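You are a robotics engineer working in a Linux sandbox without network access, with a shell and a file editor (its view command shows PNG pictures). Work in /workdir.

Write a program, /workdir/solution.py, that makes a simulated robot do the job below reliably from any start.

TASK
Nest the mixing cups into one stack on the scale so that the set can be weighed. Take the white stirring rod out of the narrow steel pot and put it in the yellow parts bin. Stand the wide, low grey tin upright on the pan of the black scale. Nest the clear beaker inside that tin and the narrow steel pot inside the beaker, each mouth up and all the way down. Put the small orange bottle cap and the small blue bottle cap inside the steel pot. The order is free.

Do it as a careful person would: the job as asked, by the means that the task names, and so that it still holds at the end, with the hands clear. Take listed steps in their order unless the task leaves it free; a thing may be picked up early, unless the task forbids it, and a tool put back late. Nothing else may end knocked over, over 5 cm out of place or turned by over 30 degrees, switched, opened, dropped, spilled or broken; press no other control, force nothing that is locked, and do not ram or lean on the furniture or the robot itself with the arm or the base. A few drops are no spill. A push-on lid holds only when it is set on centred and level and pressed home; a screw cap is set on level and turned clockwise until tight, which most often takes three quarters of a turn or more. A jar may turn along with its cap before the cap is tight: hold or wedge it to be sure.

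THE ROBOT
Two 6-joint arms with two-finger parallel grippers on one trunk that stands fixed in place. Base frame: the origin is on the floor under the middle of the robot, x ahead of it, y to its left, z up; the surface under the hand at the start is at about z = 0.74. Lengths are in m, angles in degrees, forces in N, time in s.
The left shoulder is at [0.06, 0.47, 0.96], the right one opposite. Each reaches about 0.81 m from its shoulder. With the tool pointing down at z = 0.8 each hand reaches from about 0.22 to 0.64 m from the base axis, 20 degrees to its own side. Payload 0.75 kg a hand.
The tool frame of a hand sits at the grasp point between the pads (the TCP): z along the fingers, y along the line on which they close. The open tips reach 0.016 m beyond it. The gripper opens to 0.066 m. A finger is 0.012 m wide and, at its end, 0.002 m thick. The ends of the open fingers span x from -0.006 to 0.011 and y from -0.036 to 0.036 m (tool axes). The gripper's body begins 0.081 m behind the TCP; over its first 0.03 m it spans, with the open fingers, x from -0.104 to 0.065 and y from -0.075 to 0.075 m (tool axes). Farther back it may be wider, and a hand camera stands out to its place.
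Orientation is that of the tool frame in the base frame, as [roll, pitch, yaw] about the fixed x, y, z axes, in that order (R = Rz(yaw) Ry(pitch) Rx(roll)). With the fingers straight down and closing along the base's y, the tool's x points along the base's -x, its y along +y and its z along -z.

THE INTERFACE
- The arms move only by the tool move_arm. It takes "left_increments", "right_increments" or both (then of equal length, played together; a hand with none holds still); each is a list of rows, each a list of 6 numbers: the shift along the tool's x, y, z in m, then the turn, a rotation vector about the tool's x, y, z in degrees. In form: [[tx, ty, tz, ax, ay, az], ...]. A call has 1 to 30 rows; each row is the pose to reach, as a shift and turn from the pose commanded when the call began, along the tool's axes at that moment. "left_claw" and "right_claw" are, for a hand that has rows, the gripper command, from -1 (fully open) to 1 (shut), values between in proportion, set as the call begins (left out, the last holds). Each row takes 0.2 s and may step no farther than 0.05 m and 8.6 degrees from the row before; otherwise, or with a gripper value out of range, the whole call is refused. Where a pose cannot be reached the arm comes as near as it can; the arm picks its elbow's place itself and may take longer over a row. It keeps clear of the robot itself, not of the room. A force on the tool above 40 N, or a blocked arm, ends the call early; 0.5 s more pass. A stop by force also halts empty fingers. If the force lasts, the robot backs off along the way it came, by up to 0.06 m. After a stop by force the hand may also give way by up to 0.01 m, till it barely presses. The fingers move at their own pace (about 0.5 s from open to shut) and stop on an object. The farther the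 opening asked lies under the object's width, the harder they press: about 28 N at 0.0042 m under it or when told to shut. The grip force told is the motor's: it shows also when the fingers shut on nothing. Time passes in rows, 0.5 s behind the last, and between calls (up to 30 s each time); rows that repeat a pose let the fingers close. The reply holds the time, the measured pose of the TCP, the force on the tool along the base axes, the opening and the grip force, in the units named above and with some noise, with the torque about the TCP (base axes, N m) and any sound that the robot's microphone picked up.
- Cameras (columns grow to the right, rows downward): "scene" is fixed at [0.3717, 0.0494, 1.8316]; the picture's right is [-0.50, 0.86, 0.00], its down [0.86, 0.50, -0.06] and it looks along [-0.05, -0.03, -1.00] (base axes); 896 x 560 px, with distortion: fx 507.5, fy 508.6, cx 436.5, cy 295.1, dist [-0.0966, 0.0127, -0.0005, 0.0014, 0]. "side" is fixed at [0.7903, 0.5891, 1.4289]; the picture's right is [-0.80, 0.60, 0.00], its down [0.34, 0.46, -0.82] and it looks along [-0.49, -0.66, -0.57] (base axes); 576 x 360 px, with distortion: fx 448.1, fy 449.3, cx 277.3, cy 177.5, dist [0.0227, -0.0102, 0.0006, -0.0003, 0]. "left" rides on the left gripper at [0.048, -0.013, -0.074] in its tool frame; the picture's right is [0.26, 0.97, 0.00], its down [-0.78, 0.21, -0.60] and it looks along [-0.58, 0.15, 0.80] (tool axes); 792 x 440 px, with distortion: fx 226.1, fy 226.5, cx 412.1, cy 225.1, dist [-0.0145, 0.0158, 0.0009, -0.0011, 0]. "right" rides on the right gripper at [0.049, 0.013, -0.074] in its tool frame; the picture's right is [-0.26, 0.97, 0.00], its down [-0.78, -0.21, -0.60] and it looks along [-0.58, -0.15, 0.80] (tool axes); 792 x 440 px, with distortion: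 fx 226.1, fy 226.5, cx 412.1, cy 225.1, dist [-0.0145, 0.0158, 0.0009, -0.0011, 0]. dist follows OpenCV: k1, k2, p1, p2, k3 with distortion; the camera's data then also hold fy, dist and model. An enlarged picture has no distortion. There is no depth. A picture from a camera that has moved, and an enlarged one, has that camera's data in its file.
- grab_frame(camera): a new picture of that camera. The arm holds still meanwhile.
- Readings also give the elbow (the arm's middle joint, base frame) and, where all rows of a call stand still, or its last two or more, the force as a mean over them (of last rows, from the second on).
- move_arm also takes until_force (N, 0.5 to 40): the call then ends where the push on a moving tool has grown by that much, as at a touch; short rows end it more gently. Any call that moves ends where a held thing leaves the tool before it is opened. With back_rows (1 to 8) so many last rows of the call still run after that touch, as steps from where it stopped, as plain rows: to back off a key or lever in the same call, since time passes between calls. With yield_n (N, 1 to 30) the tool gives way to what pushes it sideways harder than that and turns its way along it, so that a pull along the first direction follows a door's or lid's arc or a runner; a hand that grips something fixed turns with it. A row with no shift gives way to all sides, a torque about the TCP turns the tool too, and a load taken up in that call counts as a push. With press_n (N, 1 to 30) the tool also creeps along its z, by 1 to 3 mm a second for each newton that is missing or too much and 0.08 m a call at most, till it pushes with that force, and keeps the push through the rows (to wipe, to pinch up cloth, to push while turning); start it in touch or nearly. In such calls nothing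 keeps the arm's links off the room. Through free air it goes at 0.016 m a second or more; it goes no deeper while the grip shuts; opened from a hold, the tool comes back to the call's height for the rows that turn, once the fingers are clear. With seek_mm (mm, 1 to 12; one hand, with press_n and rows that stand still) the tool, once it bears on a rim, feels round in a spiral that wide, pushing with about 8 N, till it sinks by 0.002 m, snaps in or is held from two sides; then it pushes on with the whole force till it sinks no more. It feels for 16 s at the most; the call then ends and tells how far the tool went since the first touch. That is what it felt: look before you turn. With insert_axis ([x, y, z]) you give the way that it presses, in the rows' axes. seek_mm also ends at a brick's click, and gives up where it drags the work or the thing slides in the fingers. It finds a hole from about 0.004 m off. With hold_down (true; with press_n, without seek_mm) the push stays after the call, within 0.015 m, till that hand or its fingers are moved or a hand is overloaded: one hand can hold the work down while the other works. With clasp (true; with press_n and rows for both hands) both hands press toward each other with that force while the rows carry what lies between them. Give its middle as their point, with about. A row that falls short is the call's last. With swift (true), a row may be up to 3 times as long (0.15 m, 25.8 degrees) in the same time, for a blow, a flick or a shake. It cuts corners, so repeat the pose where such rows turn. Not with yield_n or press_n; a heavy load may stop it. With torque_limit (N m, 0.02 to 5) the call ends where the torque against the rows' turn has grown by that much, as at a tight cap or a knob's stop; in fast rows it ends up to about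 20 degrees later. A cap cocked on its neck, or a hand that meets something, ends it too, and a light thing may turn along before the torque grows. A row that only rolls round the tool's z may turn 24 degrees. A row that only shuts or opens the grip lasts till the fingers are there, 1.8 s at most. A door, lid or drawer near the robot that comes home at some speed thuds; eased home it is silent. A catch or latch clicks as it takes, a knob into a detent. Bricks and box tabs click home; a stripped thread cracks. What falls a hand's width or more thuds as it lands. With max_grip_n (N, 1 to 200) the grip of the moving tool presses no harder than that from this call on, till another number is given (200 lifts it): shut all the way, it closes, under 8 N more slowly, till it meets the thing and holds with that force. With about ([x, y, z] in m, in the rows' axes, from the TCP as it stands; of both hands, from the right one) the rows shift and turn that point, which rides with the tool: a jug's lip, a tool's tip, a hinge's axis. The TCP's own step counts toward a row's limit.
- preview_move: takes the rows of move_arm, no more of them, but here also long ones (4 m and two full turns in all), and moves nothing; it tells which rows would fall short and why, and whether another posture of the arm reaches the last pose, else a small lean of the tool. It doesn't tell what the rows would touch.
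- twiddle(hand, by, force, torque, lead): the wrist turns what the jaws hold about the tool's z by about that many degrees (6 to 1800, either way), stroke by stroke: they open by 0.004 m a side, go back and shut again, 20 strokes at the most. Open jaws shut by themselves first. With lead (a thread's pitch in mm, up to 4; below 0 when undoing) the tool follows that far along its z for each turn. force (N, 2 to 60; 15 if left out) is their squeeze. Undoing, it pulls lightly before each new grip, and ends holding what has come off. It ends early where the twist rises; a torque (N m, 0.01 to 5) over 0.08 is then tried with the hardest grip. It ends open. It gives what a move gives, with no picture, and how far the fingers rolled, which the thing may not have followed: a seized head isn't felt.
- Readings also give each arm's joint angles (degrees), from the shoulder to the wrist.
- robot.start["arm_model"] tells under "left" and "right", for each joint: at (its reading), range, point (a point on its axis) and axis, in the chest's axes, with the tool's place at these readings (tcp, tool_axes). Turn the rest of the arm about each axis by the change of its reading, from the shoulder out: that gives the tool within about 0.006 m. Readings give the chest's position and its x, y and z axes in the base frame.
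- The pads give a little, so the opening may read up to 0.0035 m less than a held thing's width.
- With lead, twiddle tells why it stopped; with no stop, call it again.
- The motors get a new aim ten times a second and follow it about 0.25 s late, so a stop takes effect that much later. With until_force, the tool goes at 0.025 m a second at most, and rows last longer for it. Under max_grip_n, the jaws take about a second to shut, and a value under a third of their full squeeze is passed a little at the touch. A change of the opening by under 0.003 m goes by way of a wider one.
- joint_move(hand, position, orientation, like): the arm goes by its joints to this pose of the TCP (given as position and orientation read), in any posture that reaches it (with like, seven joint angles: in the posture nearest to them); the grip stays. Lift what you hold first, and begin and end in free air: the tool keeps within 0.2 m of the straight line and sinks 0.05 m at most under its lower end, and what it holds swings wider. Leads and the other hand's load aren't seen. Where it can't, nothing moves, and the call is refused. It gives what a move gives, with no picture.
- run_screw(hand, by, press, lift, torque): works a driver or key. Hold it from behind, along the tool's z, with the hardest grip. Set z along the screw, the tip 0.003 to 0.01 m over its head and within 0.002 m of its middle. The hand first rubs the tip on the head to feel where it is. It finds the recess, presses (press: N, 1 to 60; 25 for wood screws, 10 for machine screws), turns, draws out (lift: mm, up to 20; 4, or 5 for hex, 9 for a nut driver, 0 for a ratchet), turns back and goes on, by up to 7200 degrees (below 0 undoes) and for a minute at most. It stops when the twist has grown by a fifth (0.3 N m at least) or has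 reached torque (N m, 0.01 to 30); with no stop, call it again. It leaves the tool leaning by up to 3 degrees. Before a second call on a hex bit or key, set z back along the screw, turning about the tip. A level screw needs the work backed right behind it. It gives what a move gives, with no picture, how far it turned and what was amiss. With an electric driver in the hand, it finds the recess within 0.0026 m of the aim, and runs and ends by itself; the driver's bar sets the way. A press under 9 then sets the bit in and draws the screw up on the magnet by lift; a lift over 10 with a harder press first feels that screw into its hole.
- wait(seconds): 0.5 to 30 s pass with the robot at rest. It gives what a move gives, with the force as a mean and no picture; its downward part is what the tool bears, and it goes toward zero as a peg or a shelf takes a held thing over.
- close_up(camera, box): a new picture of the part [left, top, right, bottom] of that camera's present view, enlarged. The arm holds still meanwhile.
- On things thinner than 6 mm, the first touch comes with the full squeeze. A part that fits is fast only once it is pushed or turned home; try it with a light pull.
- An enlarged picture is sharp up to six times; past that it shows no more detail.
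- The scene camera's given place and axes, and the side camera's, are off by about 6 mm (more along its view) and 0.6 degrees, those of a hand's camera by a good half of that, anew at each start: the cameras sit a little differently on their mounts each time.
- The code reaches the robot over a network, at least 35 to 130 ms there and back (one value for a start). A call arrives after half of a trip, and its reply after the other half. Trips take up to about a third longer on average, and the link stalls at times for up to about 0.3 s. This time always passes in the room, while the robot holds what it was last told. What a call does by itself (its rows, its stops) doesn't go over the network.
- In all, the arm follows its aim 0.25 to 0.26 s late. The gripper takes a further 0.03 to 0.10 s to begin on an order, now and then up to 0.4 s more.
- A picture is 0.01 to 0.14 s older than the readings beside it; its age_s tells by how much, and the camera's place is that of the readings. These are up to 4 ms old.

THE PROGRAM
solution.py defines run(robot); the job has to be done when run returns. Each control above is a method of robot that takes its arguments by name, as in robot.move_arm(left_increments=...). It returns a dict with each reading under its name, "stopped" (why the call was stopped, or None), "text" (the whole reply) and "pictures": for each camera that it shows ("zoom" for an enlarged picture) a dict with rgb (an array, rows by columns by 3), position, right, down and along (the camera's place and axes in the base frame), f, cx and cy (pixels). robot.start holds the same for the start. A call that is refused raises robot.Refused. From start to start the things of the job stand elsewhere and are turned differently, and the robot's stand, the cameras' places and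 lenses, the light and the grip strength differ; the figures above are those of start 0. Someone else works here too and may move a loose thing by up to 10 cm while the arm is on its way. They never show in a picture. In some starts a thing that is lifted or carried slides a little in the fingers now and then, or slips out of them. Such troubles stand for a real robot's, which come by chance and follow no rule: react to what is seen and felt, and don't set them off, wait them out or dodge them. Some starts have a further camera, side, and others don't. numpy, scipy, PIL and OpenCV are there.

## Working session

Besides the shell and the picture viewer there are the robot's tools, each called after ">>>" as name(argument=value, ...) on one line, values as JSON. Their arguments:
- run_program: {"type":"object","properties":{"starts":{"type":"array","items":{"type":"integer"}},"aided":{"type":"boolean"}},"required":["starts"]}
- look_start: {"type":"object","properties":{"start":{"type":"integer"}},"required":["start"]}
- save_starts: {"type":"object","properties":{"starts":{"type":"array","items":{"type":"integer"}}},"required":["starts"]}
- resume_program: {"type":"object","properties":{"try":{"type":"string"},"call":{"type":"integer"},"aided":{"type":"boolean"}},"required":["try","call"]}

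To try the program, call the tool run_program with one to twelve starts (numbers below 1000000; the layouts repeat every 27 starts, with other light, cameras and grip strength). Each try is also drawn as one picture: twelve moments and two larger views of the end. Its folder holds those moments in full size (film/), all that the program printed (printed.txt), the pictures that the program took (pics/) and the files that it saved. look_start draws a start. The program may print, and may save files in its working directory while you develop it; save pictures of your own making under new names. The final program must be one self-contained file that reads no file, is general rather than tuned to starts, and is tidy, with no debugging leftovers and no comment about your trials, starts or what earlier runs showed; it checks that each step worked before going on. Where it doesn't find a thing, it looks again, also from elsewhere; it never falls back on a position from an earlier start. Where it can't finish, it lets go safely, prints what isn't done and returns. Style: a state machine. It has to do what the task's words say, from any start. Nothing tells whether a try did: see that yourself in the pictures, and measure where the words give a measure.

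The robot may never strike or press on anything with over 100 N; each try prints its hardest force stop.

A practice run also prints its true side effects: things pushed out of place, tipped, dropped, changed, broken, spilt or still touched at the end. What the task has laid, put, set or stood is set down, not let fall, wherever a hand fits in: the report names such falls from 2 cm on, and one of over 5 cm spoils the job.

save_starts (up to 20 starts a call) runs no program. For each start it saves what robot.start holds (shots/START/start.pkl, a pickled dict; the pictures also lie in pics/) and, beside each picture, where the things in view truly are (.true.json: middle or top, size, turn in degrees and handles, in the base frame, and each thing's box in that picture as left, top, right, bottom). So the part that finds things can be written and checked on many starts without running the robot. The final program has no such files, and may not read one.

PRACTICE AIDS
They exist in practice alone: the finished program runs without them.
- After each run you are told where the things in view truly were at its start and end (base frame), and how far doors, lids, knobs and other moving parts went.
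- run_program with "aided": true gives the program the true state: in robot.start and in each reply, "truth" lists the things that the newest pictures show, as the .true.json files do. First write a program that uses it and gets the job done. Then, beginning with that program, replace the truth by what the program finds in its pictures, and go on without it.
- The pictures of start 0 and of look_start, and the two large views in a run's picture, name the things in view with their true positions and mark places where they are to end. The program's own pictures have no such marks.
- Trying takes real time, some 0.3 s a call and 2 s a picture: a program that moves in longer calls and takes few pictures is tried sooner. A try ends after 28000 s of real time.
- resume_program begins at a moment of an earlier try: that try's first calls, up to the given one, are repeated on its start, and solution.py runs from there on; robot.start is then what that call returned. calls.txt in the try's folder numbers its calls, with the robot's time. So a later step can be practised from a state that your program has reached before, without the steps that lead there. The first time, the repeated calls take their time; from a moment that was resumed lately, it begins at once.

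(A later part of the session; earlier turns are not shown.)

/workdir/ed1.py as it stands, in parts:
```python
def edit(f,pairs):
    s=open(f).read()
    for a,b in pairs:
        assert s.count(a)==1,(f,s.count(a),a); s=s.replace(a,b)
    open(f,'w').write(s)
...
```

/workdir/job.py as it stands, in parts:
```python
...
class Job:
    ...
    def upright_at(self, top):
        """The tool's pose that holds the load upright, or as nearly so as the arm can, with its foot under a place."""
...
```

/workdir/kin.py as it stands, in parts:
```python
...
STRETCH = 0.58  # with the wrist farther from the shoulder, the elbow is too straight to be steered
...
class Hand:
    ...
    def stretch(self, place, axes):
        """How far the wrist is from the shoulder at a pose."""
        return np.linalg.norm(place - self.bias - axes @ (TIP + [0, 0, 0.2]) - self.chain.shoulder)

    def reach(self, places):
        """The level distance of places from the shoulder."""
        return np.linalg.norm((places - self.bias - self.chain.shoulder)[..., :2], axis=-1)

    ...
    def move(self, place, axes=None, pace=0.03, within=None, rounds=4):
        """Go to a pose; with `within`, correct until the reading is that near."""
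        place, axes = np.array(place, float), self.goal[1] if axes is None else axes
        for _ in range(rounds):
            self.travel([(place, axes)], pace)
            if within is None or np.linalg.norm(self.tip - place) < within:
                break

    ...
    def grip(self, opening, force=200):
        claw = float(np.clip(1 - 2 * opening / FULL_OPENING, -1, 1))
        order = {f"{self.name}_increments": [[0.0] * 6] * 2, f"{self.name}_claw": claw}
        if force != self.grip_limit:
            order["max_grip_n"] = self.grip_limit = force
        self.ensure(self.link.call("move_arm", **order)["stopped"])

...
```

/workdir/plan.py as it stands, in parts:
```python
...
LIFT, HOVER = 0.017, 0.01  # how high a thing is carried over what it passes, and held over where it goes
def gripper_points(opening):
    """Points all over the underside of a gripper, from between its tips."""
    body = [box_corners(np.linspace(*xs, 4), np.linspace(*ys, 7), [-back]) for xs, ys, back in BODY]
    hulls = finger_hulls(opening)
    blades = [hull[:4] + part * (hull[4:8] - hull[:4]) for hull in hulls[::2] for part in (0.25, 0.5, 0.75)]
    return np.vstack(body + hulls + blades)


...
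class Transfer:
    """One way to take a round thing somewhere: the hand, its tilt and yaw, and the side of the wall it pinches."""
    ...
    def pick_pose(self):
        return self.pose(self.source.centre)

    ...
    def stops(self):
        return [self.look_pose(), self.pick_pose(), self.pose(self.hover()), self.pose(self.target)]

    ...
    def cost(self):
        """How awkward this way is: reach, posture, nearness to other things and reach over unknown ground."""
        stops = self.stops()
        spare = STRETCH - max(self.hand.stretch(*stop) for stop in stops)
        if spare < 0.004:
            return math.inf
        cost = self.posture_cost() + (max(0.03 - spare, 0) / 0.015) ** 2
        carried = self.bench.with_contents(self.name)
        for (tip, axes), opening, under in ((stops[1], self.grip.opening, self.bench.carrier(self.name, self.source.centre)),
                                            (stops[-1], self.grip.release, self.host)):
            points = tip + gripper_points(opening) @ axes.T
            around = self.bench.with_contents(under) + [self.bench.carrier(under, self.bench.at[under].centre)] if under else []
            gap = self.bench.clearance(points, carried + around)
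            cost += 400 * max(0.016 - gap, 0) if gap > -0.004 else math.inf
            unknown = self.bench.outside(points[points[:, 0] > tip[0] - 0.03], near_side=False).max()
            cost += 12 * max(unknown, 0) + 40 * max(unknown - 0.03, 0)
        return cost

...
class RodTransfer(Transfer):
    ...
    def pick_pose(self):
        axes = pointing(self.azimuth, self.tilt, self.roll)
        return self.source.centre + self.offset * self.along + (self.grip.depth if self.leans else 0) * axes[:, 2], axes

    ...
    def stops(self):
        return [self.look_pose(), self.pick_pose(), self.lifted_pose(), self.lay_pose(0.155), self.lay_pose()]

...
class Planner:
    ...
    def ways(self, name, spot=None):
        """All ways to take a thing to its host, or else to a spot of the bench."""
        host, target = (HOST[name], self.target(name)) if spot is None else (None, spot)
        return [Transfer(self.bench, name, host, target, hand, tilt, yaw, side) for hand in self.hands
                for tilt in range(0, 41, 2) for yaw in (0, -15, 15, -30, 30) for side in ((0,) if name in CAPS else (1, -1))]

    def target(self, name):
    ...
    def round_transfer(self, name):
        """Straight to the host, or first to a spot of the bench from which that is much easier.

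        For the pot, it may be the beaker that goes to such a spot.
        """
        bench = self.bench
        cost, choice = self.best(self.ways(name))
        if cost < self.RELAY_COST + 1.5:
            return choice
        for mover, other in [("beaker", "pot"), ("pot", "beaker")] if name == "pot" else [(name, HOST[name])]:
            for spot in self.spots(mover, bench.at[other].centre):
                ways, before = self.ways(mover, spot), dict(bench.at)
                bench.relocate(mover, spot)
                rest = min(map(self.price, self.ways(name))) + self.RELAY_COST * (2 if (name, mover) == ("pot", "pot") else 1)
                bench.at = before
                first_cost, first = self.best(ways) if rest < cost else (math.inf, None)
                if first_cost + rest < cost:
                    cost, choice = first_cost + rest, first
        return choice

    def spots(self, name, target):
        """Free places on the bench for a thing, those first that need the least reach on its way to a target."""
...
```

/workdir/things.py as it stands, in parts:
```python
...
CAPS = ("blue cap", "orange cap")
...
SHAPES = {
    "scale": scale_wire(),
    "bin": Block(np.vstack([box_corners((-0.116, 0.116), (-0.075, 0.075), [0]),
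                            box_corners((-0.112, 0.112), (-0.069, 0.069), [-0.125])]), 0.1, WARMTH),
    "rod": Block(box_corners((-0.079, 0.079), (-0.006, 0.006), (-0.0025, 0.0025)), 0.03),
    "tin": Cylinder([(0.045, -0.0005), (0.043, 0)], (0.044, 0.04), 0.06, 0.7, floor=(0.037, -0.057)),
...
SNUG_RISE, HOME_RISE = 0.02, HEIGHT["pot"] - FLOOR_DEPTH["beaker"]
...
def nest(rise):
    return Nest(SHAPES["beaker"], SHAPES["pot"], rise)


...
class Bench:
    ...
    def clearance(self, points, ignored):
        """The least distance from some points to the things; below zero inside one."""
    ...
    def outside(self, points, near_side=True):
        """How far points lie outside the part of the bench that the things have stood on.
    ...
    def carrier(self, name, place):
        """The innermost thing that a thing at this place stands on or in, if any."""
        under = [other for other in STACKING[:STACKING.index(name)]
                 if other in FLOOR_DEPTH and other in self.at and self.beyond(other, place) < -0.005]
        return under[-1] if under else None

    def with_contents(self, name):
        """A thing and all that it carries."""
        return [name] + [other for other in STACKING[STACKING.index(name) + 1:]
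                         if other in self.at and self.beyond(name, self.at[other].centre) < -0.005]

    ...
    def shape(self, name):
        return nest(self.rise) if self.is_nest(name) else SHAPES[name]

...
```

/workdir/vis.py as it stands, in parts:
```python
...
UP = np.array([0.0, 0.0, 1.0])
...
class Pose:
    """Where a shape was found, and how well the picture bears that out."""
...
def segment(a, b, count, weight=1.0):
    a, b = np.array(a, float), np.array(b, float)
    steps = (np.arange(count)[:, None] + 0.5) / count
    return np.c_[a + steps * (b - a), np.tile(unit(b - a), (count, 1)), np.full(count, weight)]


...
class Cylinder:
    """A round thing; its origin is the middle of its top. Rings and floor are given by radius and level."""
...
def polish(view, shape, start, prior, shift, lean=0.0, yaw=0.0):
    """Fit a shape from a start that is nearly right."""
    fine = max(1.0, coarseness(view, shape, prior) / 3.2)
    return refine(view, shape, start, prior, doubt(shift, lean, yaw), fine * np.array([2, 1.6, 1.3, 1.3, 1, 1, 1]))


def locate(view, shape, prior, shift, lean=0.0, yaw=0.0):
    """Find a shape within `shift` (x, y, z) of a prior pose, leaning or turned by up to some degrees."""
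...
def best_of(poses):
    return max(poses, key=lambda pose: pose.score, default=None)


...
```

```bash
cd /workdir && cat things.py
```

```text
from kin import *
BENCH = 0.74
AREA = np.array([[0.19, -0.52], [0.68, 0.44]])
WARMTH = (0.5, 0.2, -0.7)
VESSELS = ("tin", "beaker", "pot")
CAPS = ("blue cap", "orange cap")
HOST = {"rod": "bin", "tin": "scale", "beaker": "tin", "blue cap": "pot", "orange cap": "pot", "pot": "beaker"}


def scale_wire():
    """The scale's top and its display, from the middle of its pan."""
    parts = []
    for quarter, (x, y) in enumerate([(0.074, 0.067), (-0.11, 0.067), (-0.11, -0.067), (0.074, -0.067)]):
        parts.append(arc(0.018, 0, quarter * np.pi / 2, (quarter + 1) * np.pi / 2, 4) + [x, y, 0, 0, 0, 0, 0])
    parts += [segment((-0.11, y, 0), (0.074, y, 0), 22) for y in (-0.085, 0.085)]
    parts += [segment((x, -0.067, 0), (x, 0.067, 0), 16) for x in (-0.128, 0.092)]
    parts += [segment((x, -0.03, 0), (x, 0.03, 0), 8) for x in (-0.118, -0.092)]
    parts += [segment((-0.118, y, 0), (-0.092, y, 0), 4) for y in (-0.03, 0.03)]
    return Wire(parts, 0.085)


SHAPES = {
    "scale": scale_wire(),
    "bin": Block(np.vstack([box_corners((-0.116, 0.116), (-0.075, 0.075), [0]),
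                            box_corners((-0.112, 0.112), (-0.069, 0.069), [-0.125])]), 0.1, WARMTH),
    "rod": Block(box_corners((-0.079, 0.079), (-0.006, 0.006), (-0.0025, 0.0025)), 0.03),
    "tin": Cylinder([(0.045, -0.0005), (0.043, 0)], (0.044, 0.04), 0.06, 0.7, floor=(0.037, -0.057)),
    "beaker": Cylinder([(0.0355, -0.0003), (0.034, -0.0004)], (0.0348, 0.0348), 0.095, 0.2),
    "pot": Cylinder([(0.032, 0), (0.029, 0)], (0.032, 0.03), 0.08, 0.7),
    **{cap: Cylinder([(0.018, -0.0005)], (0.018, 0.018), 0.016, 1.0, WARMTH) for cap in CAPS},
}
GLASS = Cylinder(SHAPES["beaker"].rings, SHAPES["beaker"].radii, SHAPES["beaker"].height, 1.0)  # the beaker, backed by the pot
HEIGHT = {"scale": 0.018, "bin": 0.125, "rod": 0.0025, **{name: SHAPES[name].height for name in VESSELS + CAPS}}
FLOOR_DEPTH = {"scale": 0.0, "bin": 0.121, "tin": 0.056, "beaker": 0.091, "pot": 0.076}
ROD_LEAN = math.radians(30)
# The tapered pot's rim over the beaker's: where it gets snug, and where it is all the way down.
SNUG_RISE, HOME_RISE = 0.02, HEIGHT["pot"] - FLOOR_DEPTH["beaker"]
STACKING = ("scale", "bin") + VESSELS + CAPS + ("rod",)


def nest(rise):
    return Nest(SHAPES["beaker"], SHAPES["pot"], rise)


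def level_grid(low, high, step, z):
    x, y = np.meshgrid(np.arange(low[0], high[0], step), np.arange(low[1], high[1], step), indexing="ij")
    return np.stack([x, y, np.full_like(x, z)], -1)


def bench_white(view):
    """The colour of the bare bench in a picture; where it is all hidden, that of the picture itself."""
    pixels = view.project(level_grid((0.3, -0.4), (0.65, 0.4), 0.005, BENCH))
    shown = view.shows(pixels)
    colours = np.float64(view.sample(view.rgb, pixels)[shown] if shown.any() else view.rgb.reshape(-1, 3))
    colours = colours[np.ptp(colours, axis=1) <= np.percentile(np.ptp(colours, axis=1), 80)]
    return np.median(colours[colours.sum(1) >= np.percentile(colours.sum(1), 40)], 0)


def colour_mask(view, name, white):
    """Where a picture has the colour of the bin or of a cap."""
    red, green, blue = cv2.split(cv2.GaussianBlur(np.float32(view.rgb / white), (0, 0), 0.8))
    warmth = (red - blue) / (red + green + blue + 0.15)
    hue = (green - blue) / np.where(np.abs(red - blue) > 1e-3, red - blue, 1e-3)
    if name == "blue cap":
        return warmth < -0.07
    return (warmth > 0.1) & (hue > 0.35) & ((hue > 0.655) if name == "bin" else (hue < 0.67))


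def blobs(view, mask, z):
    """The patches of a mask that lie over the work area, largest first: their places on a level and their areas."""
    _, _, stats, middles = cv2.connectedComponentsWithStats(np.uint8(mask & (view.hidden == 0)))
    found = []
    for index in 1 + np.argsort(-stats[1:, cv2.CC_STAT_AREA])[:60]:
        place = view.on_level(middles[index], z)
        if (AREA[0] < place[:2]).all() and (place[:2] < AREA[1]).all() and view.depth(place) > 0:
            found.append((place, stats[index, cv2.CC_STAT_AREA] * view.pixel_size(place) ** 2))
    return found


def candidates(view, shape, z, attitudes, count, low=AREA[0], high=AREA[1]):
    """The likeliest poses of a shape whose origin lies on a level, by a coarse sweep over part of the bench."""
    step = shape.size / 12
    shrink = 2 ** int(np.clip(round(math.log2(step / abs(view.pixel_size(np.r_[(low + high) / 2, z])))), 0, 3))
    tile = level_grid((-0.08, -0.08), (0.08, 0.08), step, 0).reshape(-1, 3)
    places, scores, turned = [], [], []
    for middle in level_grid(low + 0.08, high + 0.07, 0.16, z).reshape(-1, 3):
        for axes in attitudes if view.depth(middle) > 0.05 else ():
            score = sweep(view, shape, Pose(middle, axes), np.c_[tile, 0 * tile], shrink)
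            best = best_apart(tile, score, 3, 0.4 * shape.size)
            places += list(middle + tile[best])
            scores += list(score[best])
            turned += [axes] * len(best)
    facing = np.array([axes[:, 0] + axes[:, 2] for axes in turned]) * 0.4 * shape.size
    return [Pose(places[i], turned[i])
            for i in best_apart(np.c_[places, facing], np.array(scores), count, 0.5 * shape.size)]


def whiteness(view, white, points):
    """How bright a picture is at some points of space, as a share of the bench's brightness."""
    return (view.sample(view.rgb, view.project(points)) / white).min(-1)


def leaning_rod(pot, azimuth):
    """The pose of the rod as it rests across the pot; its x axis points to its upper end."""
    axes = about_up(azimuth) @ turn([0, ROD_LEAN - np.pi / 2, 0]) @ turn([np.pi / 2, 0, 0])
    return Pose(pot.centre + about_up(azimuth) @ [0.019, 0, -0.004], axes)


def lying_stripes(view, z, count):
    """The likeliest poses of the rod lying on a level: bright stripes of its width and length."""
    step, middle = 0.002, np.r_[AREA.mean(0), z]
    grid = level_grid((-0.52, -0.52), (0.52, 0.52), step, 0)
    tone = np.log(view.rgb[..., 2] + np.float32(8))
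    found = []
    for angle in np.radians(np.arange(0, 180, 3)):
        places = middle + grid @ about_up(angle).T
        pixels = view.project(places)
        strip = cv2.blur(view.sample(tone, pixels), (2, 9))
        ridge = strip - np.maximum(np.roll(strip, 5, 1), np.roll(strip, -5, 1))
        ridge *= view.shows(pixels) & ((AREA[0] < places[..., :2]) & (places[..., :2] < AREA[1])).all(-1)
        ridge = np.clip(ridge, -0.05, 0.25)
        body = np.sort([np.roll(ridge, k, 0) for k in range(-32, 33, 8)], 0)[:5].mean(0)
        body -= np.maximum(np.maximum(np.roll(ridge, 48, 0), np.roll(ridge, -48, 0)), 0)
        best = np.unravel_index(body.argmax(), body.shape)
        found.append(Pose(places[best], about_up(angle)))
        found[-1].score = body[best]
    return [found[i] for i in best_apart(np.array([pose.centre for pose in found]),
                                         np.array([pose.score for pose in found]), count, 0.03)]


def fit_lying_rod(view, guess, leeway):
    """The rod near a guess, flat or on its edge. It is too slim to show its distance, so it is kept on that level."""
    found = best_of(locate(view, SHAPES["rod"], Pose(guess.centre, guess.axes @ turn([roll, 0, 0])),
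                           [leeway, leeway, 0.015], yaw=7) for roll in (0, np.pi / 2))
    found.centre = view.on_level(view.project(found.centre), guess.centre[2])
    found.axes = about_up(math.atan2(found.axes[1, 0], found.axes[0, 0]))
    return found


class Bench:
    """What is known of the things: a pose for each one that was last seen, in the scene camera's frame."""

    def __init__(self):
        self.at = {}
        self.potted = set()
        self.rise, self.seated = SNUG_RISE, False
        self.ground = np.empty((0, 2), np.float32)

    def local(self, name, points):
        return (points - self.at[name].centre) @ self.at[name].axes

    def beyond(self, name, points):
        """How far points lie outside the ground plan of a thing."""
        shape, local = SHAPES[name], self.local(name, points)[..., :2]
        if isinstance(shape, Cylinder):
            return np.linalg.norm(local, axis=-1) - shape.radius
        out = np.maximum(shape.corners[:, :2].min(0) - local, local - shape.corners[:, :2].max(0))
        return np.linalg.norm(np.maximum(out, 0), axis=-1) + np.minimum(out.max(-1), 0)

    def clearance(self, points, ignored):
        """The least distance from some points to the things; below zero inside one."""
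        least = 1.0
        for name, pose in self.at.items():
            if name in ignored:
                continue
            if name == "rod":
                local = self.local(name, points)
                gaps = np.hypot(np.maximum(np.abs(local[:, 0]) - 0.08, 0), np.linalg.norm(local[:, 1:], axis=1)) - 0.006
            else:
                side, above = self.beyond(name, points), points[:, 2] - pose.centre[2]
                gaps = np.hypot(np.maximum(side, 0), np.maximum(above, 0)) + np.minimum(np.maximum(side, above), 0)
            least = min(least, gaps.min())
        return least

    def skyline(self, points, ignored):
        """For each point, the height of the tallest thing that lies under it or close beside."""
        def cells(places):
            return np.clip((places[..., :2] - AREA[0]) / 0.002 + 50, 0, 599).astype(np.int32)

        relief = np.full((600, 600), BENCH, np.float32)
        hulls = [pose.points(SHAPES[name].corners) for name, pose in self.at.items() if name not in ignored]
        for hull in sorted(hulls, key=lambda corners: corners[:, 2].max()):
            cv2.fillConvexPoly(relief, cv2.convexHull(cells(hull)), float(hull[:, 2].max()))
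        column, row = np.moveaxis(cells(points), -1, 0)
        return cv2.dilate(relief, cv2.getStructuringElement(cv2.MORPH_ELLIPSE, (17, 17)))[row, column]

    def outside(self, points, near_side=True):
        """How far points lie outside the part of the bench that the things have stood on.

        Past its near side the bench may end; past its other sides something tall may stand.
        """
        sides = np.roll(self.ground, -1, 0) - self.ground
        normals = unit(np.c_[sides[:, 1], -sides[:, 0]])
        return ((points[..., None, :2] - self.ground) * normals).sum(-1)[..., near_side | (normals[:, 0] > -0.7)].max(-1)

    def carrier(self, name, place):
        """The innermost thing that a thing at this place stands on or in, if any."""
        under = [other for other in STACKING[:STACKING.index(name)]
                 if other in FLOOR_DEPTH and other in self.at and self.beyond(other, place) < -0.005]
        return under[-1] if under else None

    def with_contents(self, name):
        """A thing and all that it carries."""
        return [name] + [other for other in STACKING[STACKING.index(name) + 1:]
                         if other in self.at and self.beyond(name, self.at[other].centre) < -0.005]

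    def relocate(self, name, top):
        shift = top - self.at[name].centre
        for other in self.with_contents(name):
            self.at[other] = Pose(self.at[other].centre + shift, self.at[other].axes)

    def rest_height(self, name, place):
        """The height of a thing's origin when it rests at this place."""
        under = self.carrier(name, place)
        if (name, under) == ("pot", "beaker"):
            return self.at[under].centre[2] + self.rise
        return HEIGHT[name] + (self.at[under].centre[2] - FLOOR_DEPTH[under] if under else BENCH)

    def settle(self, view, name, pose):
        """Keep a found pose, slid along the line of sight to where the thing can rest."""
        pixel = view.project(pose.centre)
        place = view.on_level(pixel, BENCH + HEIGHT[name])
        self.at[name] = Pose(view.on_level(pixel, self.rest_height(name, place)), pose.axes)
        plan = np.float32(self.at[name].points(SHAPES[name].corners)[:, :2])
        self.ground = cv2.convexHull(np.vstack([self.ground, plan]))[:, 0]

    def is_in(self, name, host):
        return name in self.at and host in self.at and self.carrier(name, self.at[name].centre) == host

    def is_done(self, name):
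        if not self.is_in(name, HOST[name]):
            return False
        if name == "tin":
            return np.abs(self.local("scale", self.at[name].centre)[:2]).max() < 0.028
        return name != "pot" or self.seated

    def mouth(self, name):
        """The height of a thing's top, or of the top of the vessel around it if that is higher."""
        around = self.carrier(name, self.at[name].centre)
        return max(self.at[other].centre[2] for other in (name, around) if other)

    def is_nest(self, name):
        return name == "beaker" and self.is_in("pot", "beaker")

    def shape(self, name):
        return nest(self.rise) if self.is_nest(name) else SHAPES[name]

    def fit(self, view, name, shift, lean):
        """Find a thing near its known pose; of a pot that is not yet seated, measure the rise as well."""
        known = self.at[name]
        if name == "rod":
            return fit_lying_rod(view, known, shift[0])
        if not self.is_nest(name) or self.seated:
            return locate(view, self.shape(name), known, shift, lean * (name in VESSELS))
        fits = [(locate(view, nest(rise), known, shift, lean), rise) for rise in np.arange(HOME_RISE, SNUG_RISE + 0.008, 0.004)]
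        for coarse, near in sorted(fits, key=lambda fit: fit[0].score)[-2:]:
            fits += [(polish(view, nest(near + step), Pose(coarse.centre - part * step * coarse.axis, coarse.axes), known, shift, lean),
                      near + step) for step in np.arange(-3, 3.1, 0.5) * 0.001 for part in (0, 1)]
        found, rise = max(fits, key=lambda fit: fit[0].score)
        if found.support > 0.5:
            self.rise = max(rise, HOME_RISE)
        return found

    def missing(self):
        return [name for name in SHAPES if name not in self.at]

    @staticmethod
    def around(shape, pose, margin):
        """Points that frame a thing for an enlarged picture."""
        corners = pose.points(shape.corners)
        return np.vstack([corners + margin * step for step in np.vstack([np.eye(3), -np.eye(3)])])

    def confirm(self, view, name):
        """Look for the scale or the bin near its known pose."""
        found = locate(view, SHAPES[name], self.at[name], [0.02, 0.02, 0.005], yaw=6)
        if found.support > 0.55 and found.seen > 0.25:
            self.settle(view, name, found)
            return True
        return False

    def has_moved(self, view, name):
        """Whether what a picture shows of the scale or the bin belies its known pose."""
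        known = self.at[name]
        found = locate(view, SHAPES[name], known, [0.02, 0.02, 0.005], yaw=6)
        shift = view.on_level(view.project(found.centre), known.centre[2]) - known.centre
        return found.seen > 0.1 and (found.support < 0.45 or np.linalg.norm(shift) > 0.012)

    def survey(self, camera, afresh):
        """Find things with a camera, which gives a picture, enlarged to some points if asked.

        With `afresh` every known place is doubted; otherwise only the missing things are looked for.
        """
        view = camera()
        white = bench_white(view)
        before = dict(self.at) if afresh else {}
        for name, find in (("scale", self.find_scale), ("bin", self.find_bin)):
            if name in before and not self.confirm(view, name):
                del self.at[name]
            if name not in self.at:
                find(view, white)
        for name in VESSELS + CAPS + ("rod",) if afresh else ():
            self.at.pop(name, None)
        self.find_vessels(camera, view, before)
        for name in CAPS:
            if name not in self.at:
                self.find_cap(camera, view, white, name)
        for find in (self.find_rod_in_bin, self.find_rod_in_pot, self.find_lying_rod):
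            if "rod" not in self.at:
                find(camera, view, white)
        if "pot" in self.at and "beaker" in self.at and not self.is_in("pot", "beaker"):
            self.rise, self.seated = SNUG_RISE, False

    def find_scale(self, view, _):
        shape, turns = SHAPES["scale"], [about_up(angle) for angle in np.radians(np.arange(-40, 41, 8))]
        found = best_of(locate(view, shape, pose, [0.008, 0.008, 0.008], yaw=6)
                        for pose in candidates(view, shape, BENCH + HEIGHT["scale"], turns, 3))
        if found and found.support > 0.55 and found.seen > 0.5:
            self.settle(view, "scale", found)

    def find_bin(self, view, white):
        shape, turns = SHAPES["bin"], [about_up(angle) for angle in np.radians(np.arange(0, 180, 8))]
        top = BENCH + HEIGHT["bin"]
        found = best_of(locate(view, shape, pose, [0.01, 0.01, 0.004], yaw=6)
                        for place, area in blobs(view, colour_mask(view, "bin", white), top - 0.05)[:1] if area > 0.008
                        for pose in candidates(view, shape, top, turns, 2, place[:2] - 0.08, place[:2] + 0.07))
        if found and found.support > 0.5:
            self.settle(view, "bin", found)

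    def fit_upright(self, view, name, place):
        """The best fit of an upright thing that is seen near a place."""
        pixel = view.project(place)
        guess = Pose(view.on_level(pixel, self.rest_height(name, place)))
        return locate(view, SHAPES[name], guess, [0.012, 0.012, 0.02])

    def find_vessels(self, camera, view, before):
        """Each one where it was, then anywhere on the bench, then in or around one of the others."""
        def try_at(place, names, least):
            zoom = camera(self.around(SHAPES["tin"], Pose(place), 0.025))
            fits = {name: self.fit_upright(zoom, name, place) for name in names}
            name = max(fits, key=lambda key: fits[key].score)
            if fits[name].score > least:
                self.settle(zoom, name, fits[name])

        def lacking():
            return [name for name in VESSELS if name not in self.at]

        for name in lacking():
            if name in before:
                try_at(before[name].centre, [name], 0.55)
        tried = []
        for name in lacking():
            for guess in candidates(view, SHAPES[name], BENCH + HEIGHT[name], [np.eye(3)], 6) if name in lacking() else ():
                taken = any(self.beyond(other, guess.centre) < 0 for other in VESSELS if other in self.at)
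                if name in lacking() and not taken and all(np.linalg.norm(guess.centre[:2] - p) > 0.008 for p in tried):
                    tried.append(guess.centre[:2])
                    try_at(guess.centre, lacking(), 0.6)
        for name in lacking():
            for other in reversed(VESSELS):
                if other in self.at and name not in self.at:
                    try_at(self.at[other].centre, [name], 0.7)
        for name in VESSELS:
            if name in self.at:
                self.settle(view, name, self.at[name])

    def find_cap(self, camera, view, white, name):
        """In the open, or else in the pot, where it need be seen only once."""
        patches = blobs(view, colour_mask(view, name, white), BENCH + HEIGHT[name])
        sized = sorted((abs(math.log(area / 0.0011)), index) for index, (_, area) in enumerate(patches))
        for place in [patches[index][0] for misfit, index in sized[:3] if misfit < 1.2]:
            if self.carrier(name, place) != "pot":
                zoom = camera(self.around(SHAPES[name], Pose(place), 0.025))
                found = self.fit_upright(zoom, name, place)
                if found.support > 0.55 and coloured_part(zoom, name, white, found, 0.015) > 0.7:
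                    self.potted.discard(name)
                    return self.settle(zoom, name, found)
        if "pot" in self.at and name not in self.potted:
            self.peer_into_pot(camera(self.around(SHAPES["pot"], self.at["pot"], 0.01)), white, name)
        if "pot" in self.at and name in self.potted:
            self.put_on_floor(name, "pot")

    def peer_into_pot(self, view, white, name):
        if coloured_part(view, name, white, self.at["pot"], 0.025) > 0.05:
            self.potted.add(name)

    def put_on_floor(self, name, host):
        self.at[name] = Pose(self.at[host].centre - (FLOOR_DEPTH[host] - HEIGHT[name]) * UP, self.at[host].axes)

    def find_rod_in_bin(self, camera, _, white):
        """A long pale streak on the yellow floor."""
        if "bin" in self.at:
            zoom, inside = camera(self.around(SHAPES["bin"], self.at["bin"], 0)), self.at["bin"]
            floor = inside.points(level_grid((-0.105, -0.062), (0.105, 0.062), 0.001, -FLOOR_DEPTH["bin"]))
            pixels = zoom.project(floor)
            shown = zoom.shows(pixels) & (self.beyond("bin", zoom.on_level(pixels, inside.centre[2])) < -0.012)
            red, _, blue = cv2.split(cv2.blur(np.float32(zoom.sample(zoom.rgb, pixels) / white), (2, 2)))
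            paleness = (blue + 0.02) / (red + 0.02)
            pale = shown & (paleness > np.median(paleness[shown]) + 0.2) if shown.any() else shown
            for streak in cv2.findContours(np.uint8(pale), cv2.RETR_EXTERNAL, cv2.CHAIN_APPROX_NONE)[0]:
                width, length = sorted(cv2.minAreaRect(streak)[1])
                if length > 50 and 2 < width < 20:
                    self.put_on_floor("rod", "bin")

    def find_rod_in_pot(self, camera, _, white):
        """Leaning across the pot with its white end up."""
        shape = SHAPES["rod"]
        if "pot" in self.at:
            zoom = camera(self.around(SHAPES["pot"], self.at["pot"], 0.05))
            rests = [leaning_rod(self.at["pot"], azimuth) for azimuth in np.radians(np.arange(0, 360, 3))]
            fits = [refine(zoom, shape, rest, rest, np.repeat([0.002, 0.03], 3), [3, 2.5, 2, 1.5, 1.5]) for rest in rests]
            end = segment((0.066, 0, 0), (0.079, 0, 0), 6)[:, :3]
            found = best_of(fit for fit in fits if whiteness(zoom, white, fit.points(end)).max() > 1.0)
            if found and found.score > 0.45:
                self.at["rod"] = found

    def find_lying_rod(self, camera, view, white):
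        """A white bar that is paler than what lies beside it and beyond both its ends."""
        lines = [segment((first, y, 0), (last, y, 0), 20)[:, :3] for first, last, y in (
            (-0.07, 0.07, 0), (0.087, 0.1, 0), (-0.087, -0.1, 0), (-0.07, 0.07, 0.012), (-0.07, 0.07, -0.012))]
        for guess in lying_stripes(view, BENCH + 0.008, 6):
            zoom = camera(self.around(SHAPES["rod"], guess, 0.025))
            found = fit_lying_rod(zoom, guess, 0.012)
            on, *off = [np.median(whiteness(zoom, white, found.points(line))) for line in lines]
            if found.support > 0.5 and on > max(0.9, 1.05 * max(off)):
                self.settle(zoom, "rod", found)
                return


def coloured_part(view, name, white, pose, radius):
    """The share of a disc about a pose that has the colour of a thing."""
    disc = np.vstack([arc(radius * part, 0, 0, 2 * np.pi, int(40 * part))[:, :3] for part in (0.2, 0.4, 0.6, 0.8, 1)])
    pixels = view.project(pose.points(disc))
    shown = view.shows(pixels)
    return view.sample(np.float32(colour_mask(view, name, white)), pixels)[shown].sum() / max(shown.sum(), 1)
```

```bash
cd /workdir && awk 'length>124{print FILENAME": "FNR": "$0}' vis.py kin.py things.py plan.py job.py; sed -n 228,245p solution.py
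```

```text
vis.py: 193:                          + [segment(top * out - 0.003 * UP, foot * out - (self.height - 0.003) * UP, count, weight) for out in outs])
vis.py: 206:         within = (np.linalg.norm(probes[..., :2], axis=-1) < self.radius) & (np.abs(probes[..., 2] / self.height + 0.5) < 0.5)
things.py: 32: GLASS = Cylinder(SHAPES["beaker"].rings, SHAPES["beaker"].radii, SHAPES["beaker"].height, 1.0)  # the beaker, backed by the pot
things.py: 255:         fits = [(locate(view, nest(rise), known, shift, lean), rise) for rise in np.arange(HOME_RISE, SNUG_RISE + 0.008, 0.004)]
things.py: 257:             fits += [(polish(view, nest(near + step), Pose(coarse.centre - part * step * coarse.axis, coarse.axes), known, shift, lean),
plan.py: 33:     lifts = [lift for lift in np.arange(0, 1.04 - place[2], 0.01) if hand.stretch(place + lift * UP, axes) < STRETCH - 0.012]
plan.py: 95:         bends = bends[(bench.outside(bends) < -shape.radius) & (hand.reach(bends) < max(hand.reach(start), hand.reach(end)))]
plan.py: 126:         for (tip, axes), opening, under in ((stops[1], self.grip.opening, self.bench.carrier(self.name, self.source.centre)),
plan.py: 129:             around = self.bench.with_contents(under) + [self.bench.carrier(under, self.bench.at[under].centre)] if under else []
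plan.py: 279:                 for tilt in range(0, 41, 2) for yaw in (0, -15, 15, -30, 30) for side in ((0,) if name in CAPS else (1, -1))]
plan.py: 306:                 rest = min(map(self.price, self.ways(name))) + self.RELAY_COST * (2 if (name, mover) == ("pot", "pot") else 1)
job.py: 106:             found = best_of([polish(view, shape, guess, guess, [0.0005] * 3, 0.5), locate(view, shape, guess, [0.005] * 3, 7)])
job.py: 367:             hand.move(*(self.upright_at(transfer.source.centre + HOVER * UP) if transfer.name != "rod" else transfer.pick_pose()),
class Wire:
    """A thing given by a fixed set of edges."""

    def __init__(self, parts, size, mix=GREY):
        self.parts, self.size, self.mix = np.vstack(parts), size, mix
        self.corners = self.parts[:, :3]

    def edges(self, eye):
        return self.parts


class Block:
    """A convex thing given by its corners; its edges are its silhouette."""

    def __init__(self, corners, size, mix=GREY):
        self.corners, self.size, self.mix = np.array(corners, float), size, mix

    def edges(self, eye):
```

```bash
cd /workdir && python - <<'E'
from ed1 import edit
import re
print(open('vis.py').read().split('\n')[188:194])
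edit('vis.py',[
("        within = (np.linalg.norm(probes[..., :2], axis=-1) < self.radius) & (np.abs(probes[..., 2] / self.height + 0.5) < 0.5)",
 "        within = ((np.linalg.norm(probes[..., :2], axis=-1) < self.radius)\n                  & (np.abs(probes[..., 2] / self.height + 0.5) < 0.5))"),
("+ [segment(top * out - 0.003 * UP, foot * out - (self.height - 0.003) * UP, count, weight) for out in outs])",
 "+ [segment(top * out - 0.003 * UP, foot * out - (self.height - 0.003) * UP, count, weight)\n                            for out in outs])"),
])
edit('things.py',[
('GLASS = Cylinder(SHAPES["beaker"].rings, SHAPES["beaker"].radii, SHAPES["beaker"].height, 1.0)  # the beaker, backed by the pot',
 '# The beaker as it shows when the pot backs its wall.\nGLASS = Cylinder(SHAPES["beaker"].rings, SHAPES["beaker"].radii, SHAPES["beaker"].height, 1.0)'),
("""        fits = [(locate(view, nest(rise), known, shift, lean), rise) for rise in np.arange(HOME_RISE, SNUG_RISE + 0.008, 0.004)]
""","""        fits = [(locate(view, nest(rise), known, shift, lean), rise)
                for rise in np.arange(HOME_RISE, SNUG_RISE + 0.008, 0.004)]
"""),
("""            fits += [(polish(view, nest(near + step), Pose(coarse.centre - part * step * coarse.axis, coarse.axes), known, shift, lean),
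                      near + step) for step in np.arange(-3, 3.1, 0.5) * 0.001 for part in (0, 1)]
""","""            for step in np.arange(-3, 3.1, 0.5) * 0.001:
                guesses = [Pose(coarse.centre - part * step * coarse.axis, coarse.axes) for part in (0, 1)]
                fits += [(polish(view, nest(near + step), guess, known, shift, lean), near + step) for guess in guesses]
"""),
])
edit('plan.py',[
("""    lifts = [lift for lift in np.arange(0, 1.04 - place[2], 0.01) if hand.stretch(place + lift * UP, axes) < STRETCH - 0.012]
""","""    lifts = [lift for lift in np.arange(0, 1.04 - place[2], 0.01)
             if hand.stretch(place + lift * UP, axes) < STRETCH - 0.012]
"""),
("""        bends = bends[(bench.outside(bends) < -shape.radius) & (hand.reach(bends) < max(hand.reach(start), hand.reach(end)))]
""","""        farthest = max(hand.reach(start), hand.reach(end))
        bends = bends[(bench.outside(bends) < -shape.radius) & (hand.reach(bends) < farthest)]
"""),
("""        carried = self.bench.with_contents(self.name)
        for (tip, axes), opening, under in ((stops[1], self.grip.opening, self.bench.carrier(self.name, self.source.centre)),
                                            (stops[-1], self.grip.release, self.host)):
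            points = tip + gripper_points(opening) @ axes.T
            around = self.bench.with_contents(under) + [self.bench.carrier(under, self.bench.at[under].centre)] if under else []
            gap = self.bench.clearance(points, carried + around)
""","""        carried = bench.with_contents(self.name)
        for (tip, axes), opening, under in ((stops[1], self.grip.opening, bench.carrier(self.name, self.source.centre)),
                                            (stops[-1], self.grip.release, self.host)):
            points = tip + gripper_points(opening) @ axes.T
            around = bench.with_contents(under) + [bench.carrier(under, bench.at[under].centre)] if under else []
            gap = bench.clearance(points, carried + around)
"""),
("""        stops = self.stops()
        spare = STRETCH""","""        bench, stops = self.bench, self.stops()
        spare = STRETCH"""),
("unknown = self.bench.outside(points[points","unknown = bench.outside(points[points"),
("""        return [Transfer(self.bench, name, host, target, hand, tilt, yaw, side) for hand in self.hands
                for tilt in range(0, 41, 2) for yaw in (0, -15, 15, -30, 30) for side in ((0,) if name in CAPS else (1, -1))]
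""","""        sides = (0,) if name in CAPS else (1, -1)
        return [Transfer(self.bench, name, host, target, hand, tilt, yaw, side) for hand in self.hands
                for tilt in range(0, 41, 2) for yaw in (0, -15, 15, -30, 30) for side in sides]
"""),
("""            for spot in self.spots(mover, bench.at[other].centre):
""","""            surcharge = self.RELAY_COST * (2 if (name, mover) == ("pot", "pot") else 1)
            for spot in self.spots(mover, bench.at[other].centre):
"""),
("""self.ways(name))) + self.RELAY_COST * (2 if (name, mover) == ("pot", "pot") else 1)""","""self.ways(name))) + surcharge"""),
])
edit('job.py',[
("""            found = best_of([polish(view, shape, guess, guess, [0.0005] * 3, 0.5), locate(view, shape, guess, [0.005] * 3, 7)])
""","""            found = best_of([polish(view, shape, guess, guess, [0.0005] * 3, 0.5),
                             locate(view, shape, guess, [0.005] * 3, 7)])
"""),
("""            hand.move(*(self.upright_at(transfer.source.centre + HOVER * UP) if transfer.name != "rod" else transfer.pick_pose()),
                      pace=0.015)
""","""            back = transfer.pick_pose() if transfer.name == "rod" else self.upright_at(transfer.source.centre + HOVER * UP)
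            hand.move(*back, pace=0.015)
"""),
])
E
python build.py final && awk 'length>124{print FILENAME": "FNR": "length}' solution.py; timeout 400 python t18.py 0 3; mkdir -p old/v041 && cp head.py vis.py kin.py things.py plan.py job.py solution.py old/v041/
```

```text
['        facing, half = math.atan2(eye[1], eye[0]), math.acos(level / off)', '        count = int(np.clip(25 * self.height * (off - level) / (abs(eye[2]) + self.height) / top, 1, 14))', '        outs = [np.array([math.cos(side), math.sin(side), 0]) for side in (facing - half, facing + half)]', '        return np.vstack([arc(foot, -self.height, facing - half, facing + half, int(4 + 20 * half), weight)]', '                         + [segment(top * out - 0.003 * UP, foot * out - (self.height - 0.003) * UP, count, weight) for out in outs])', '']
1906 lines
 0 rod l c0.3 | tin r12+ 0.3 | blu l26 2.1 | ora l8 0.3 | bea>0.30,-0.01 r12+ 1.0 | pot l12- 0.0 | push l t12 | bea r16+ 0.2 S95 7s 
 1 rod l c1.5 | tin r28+ 4.2 | blu l12 0.0 | ora l10 0.1 | bea>0.33,0.00 r12+ 0.5 | pot l12- 0.0 | push l t12 | bea l28- 2.8 S74 8s 
 2 rod l c0.4 | tin r20+ 1.3 | blu l20 0.7 | ora l12 0.6 | bea>0.33,0.00 r12+ 0.8 | pot l12- 0.0 | push l t12 | bea r26+ 2.1 S104 7s 
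```

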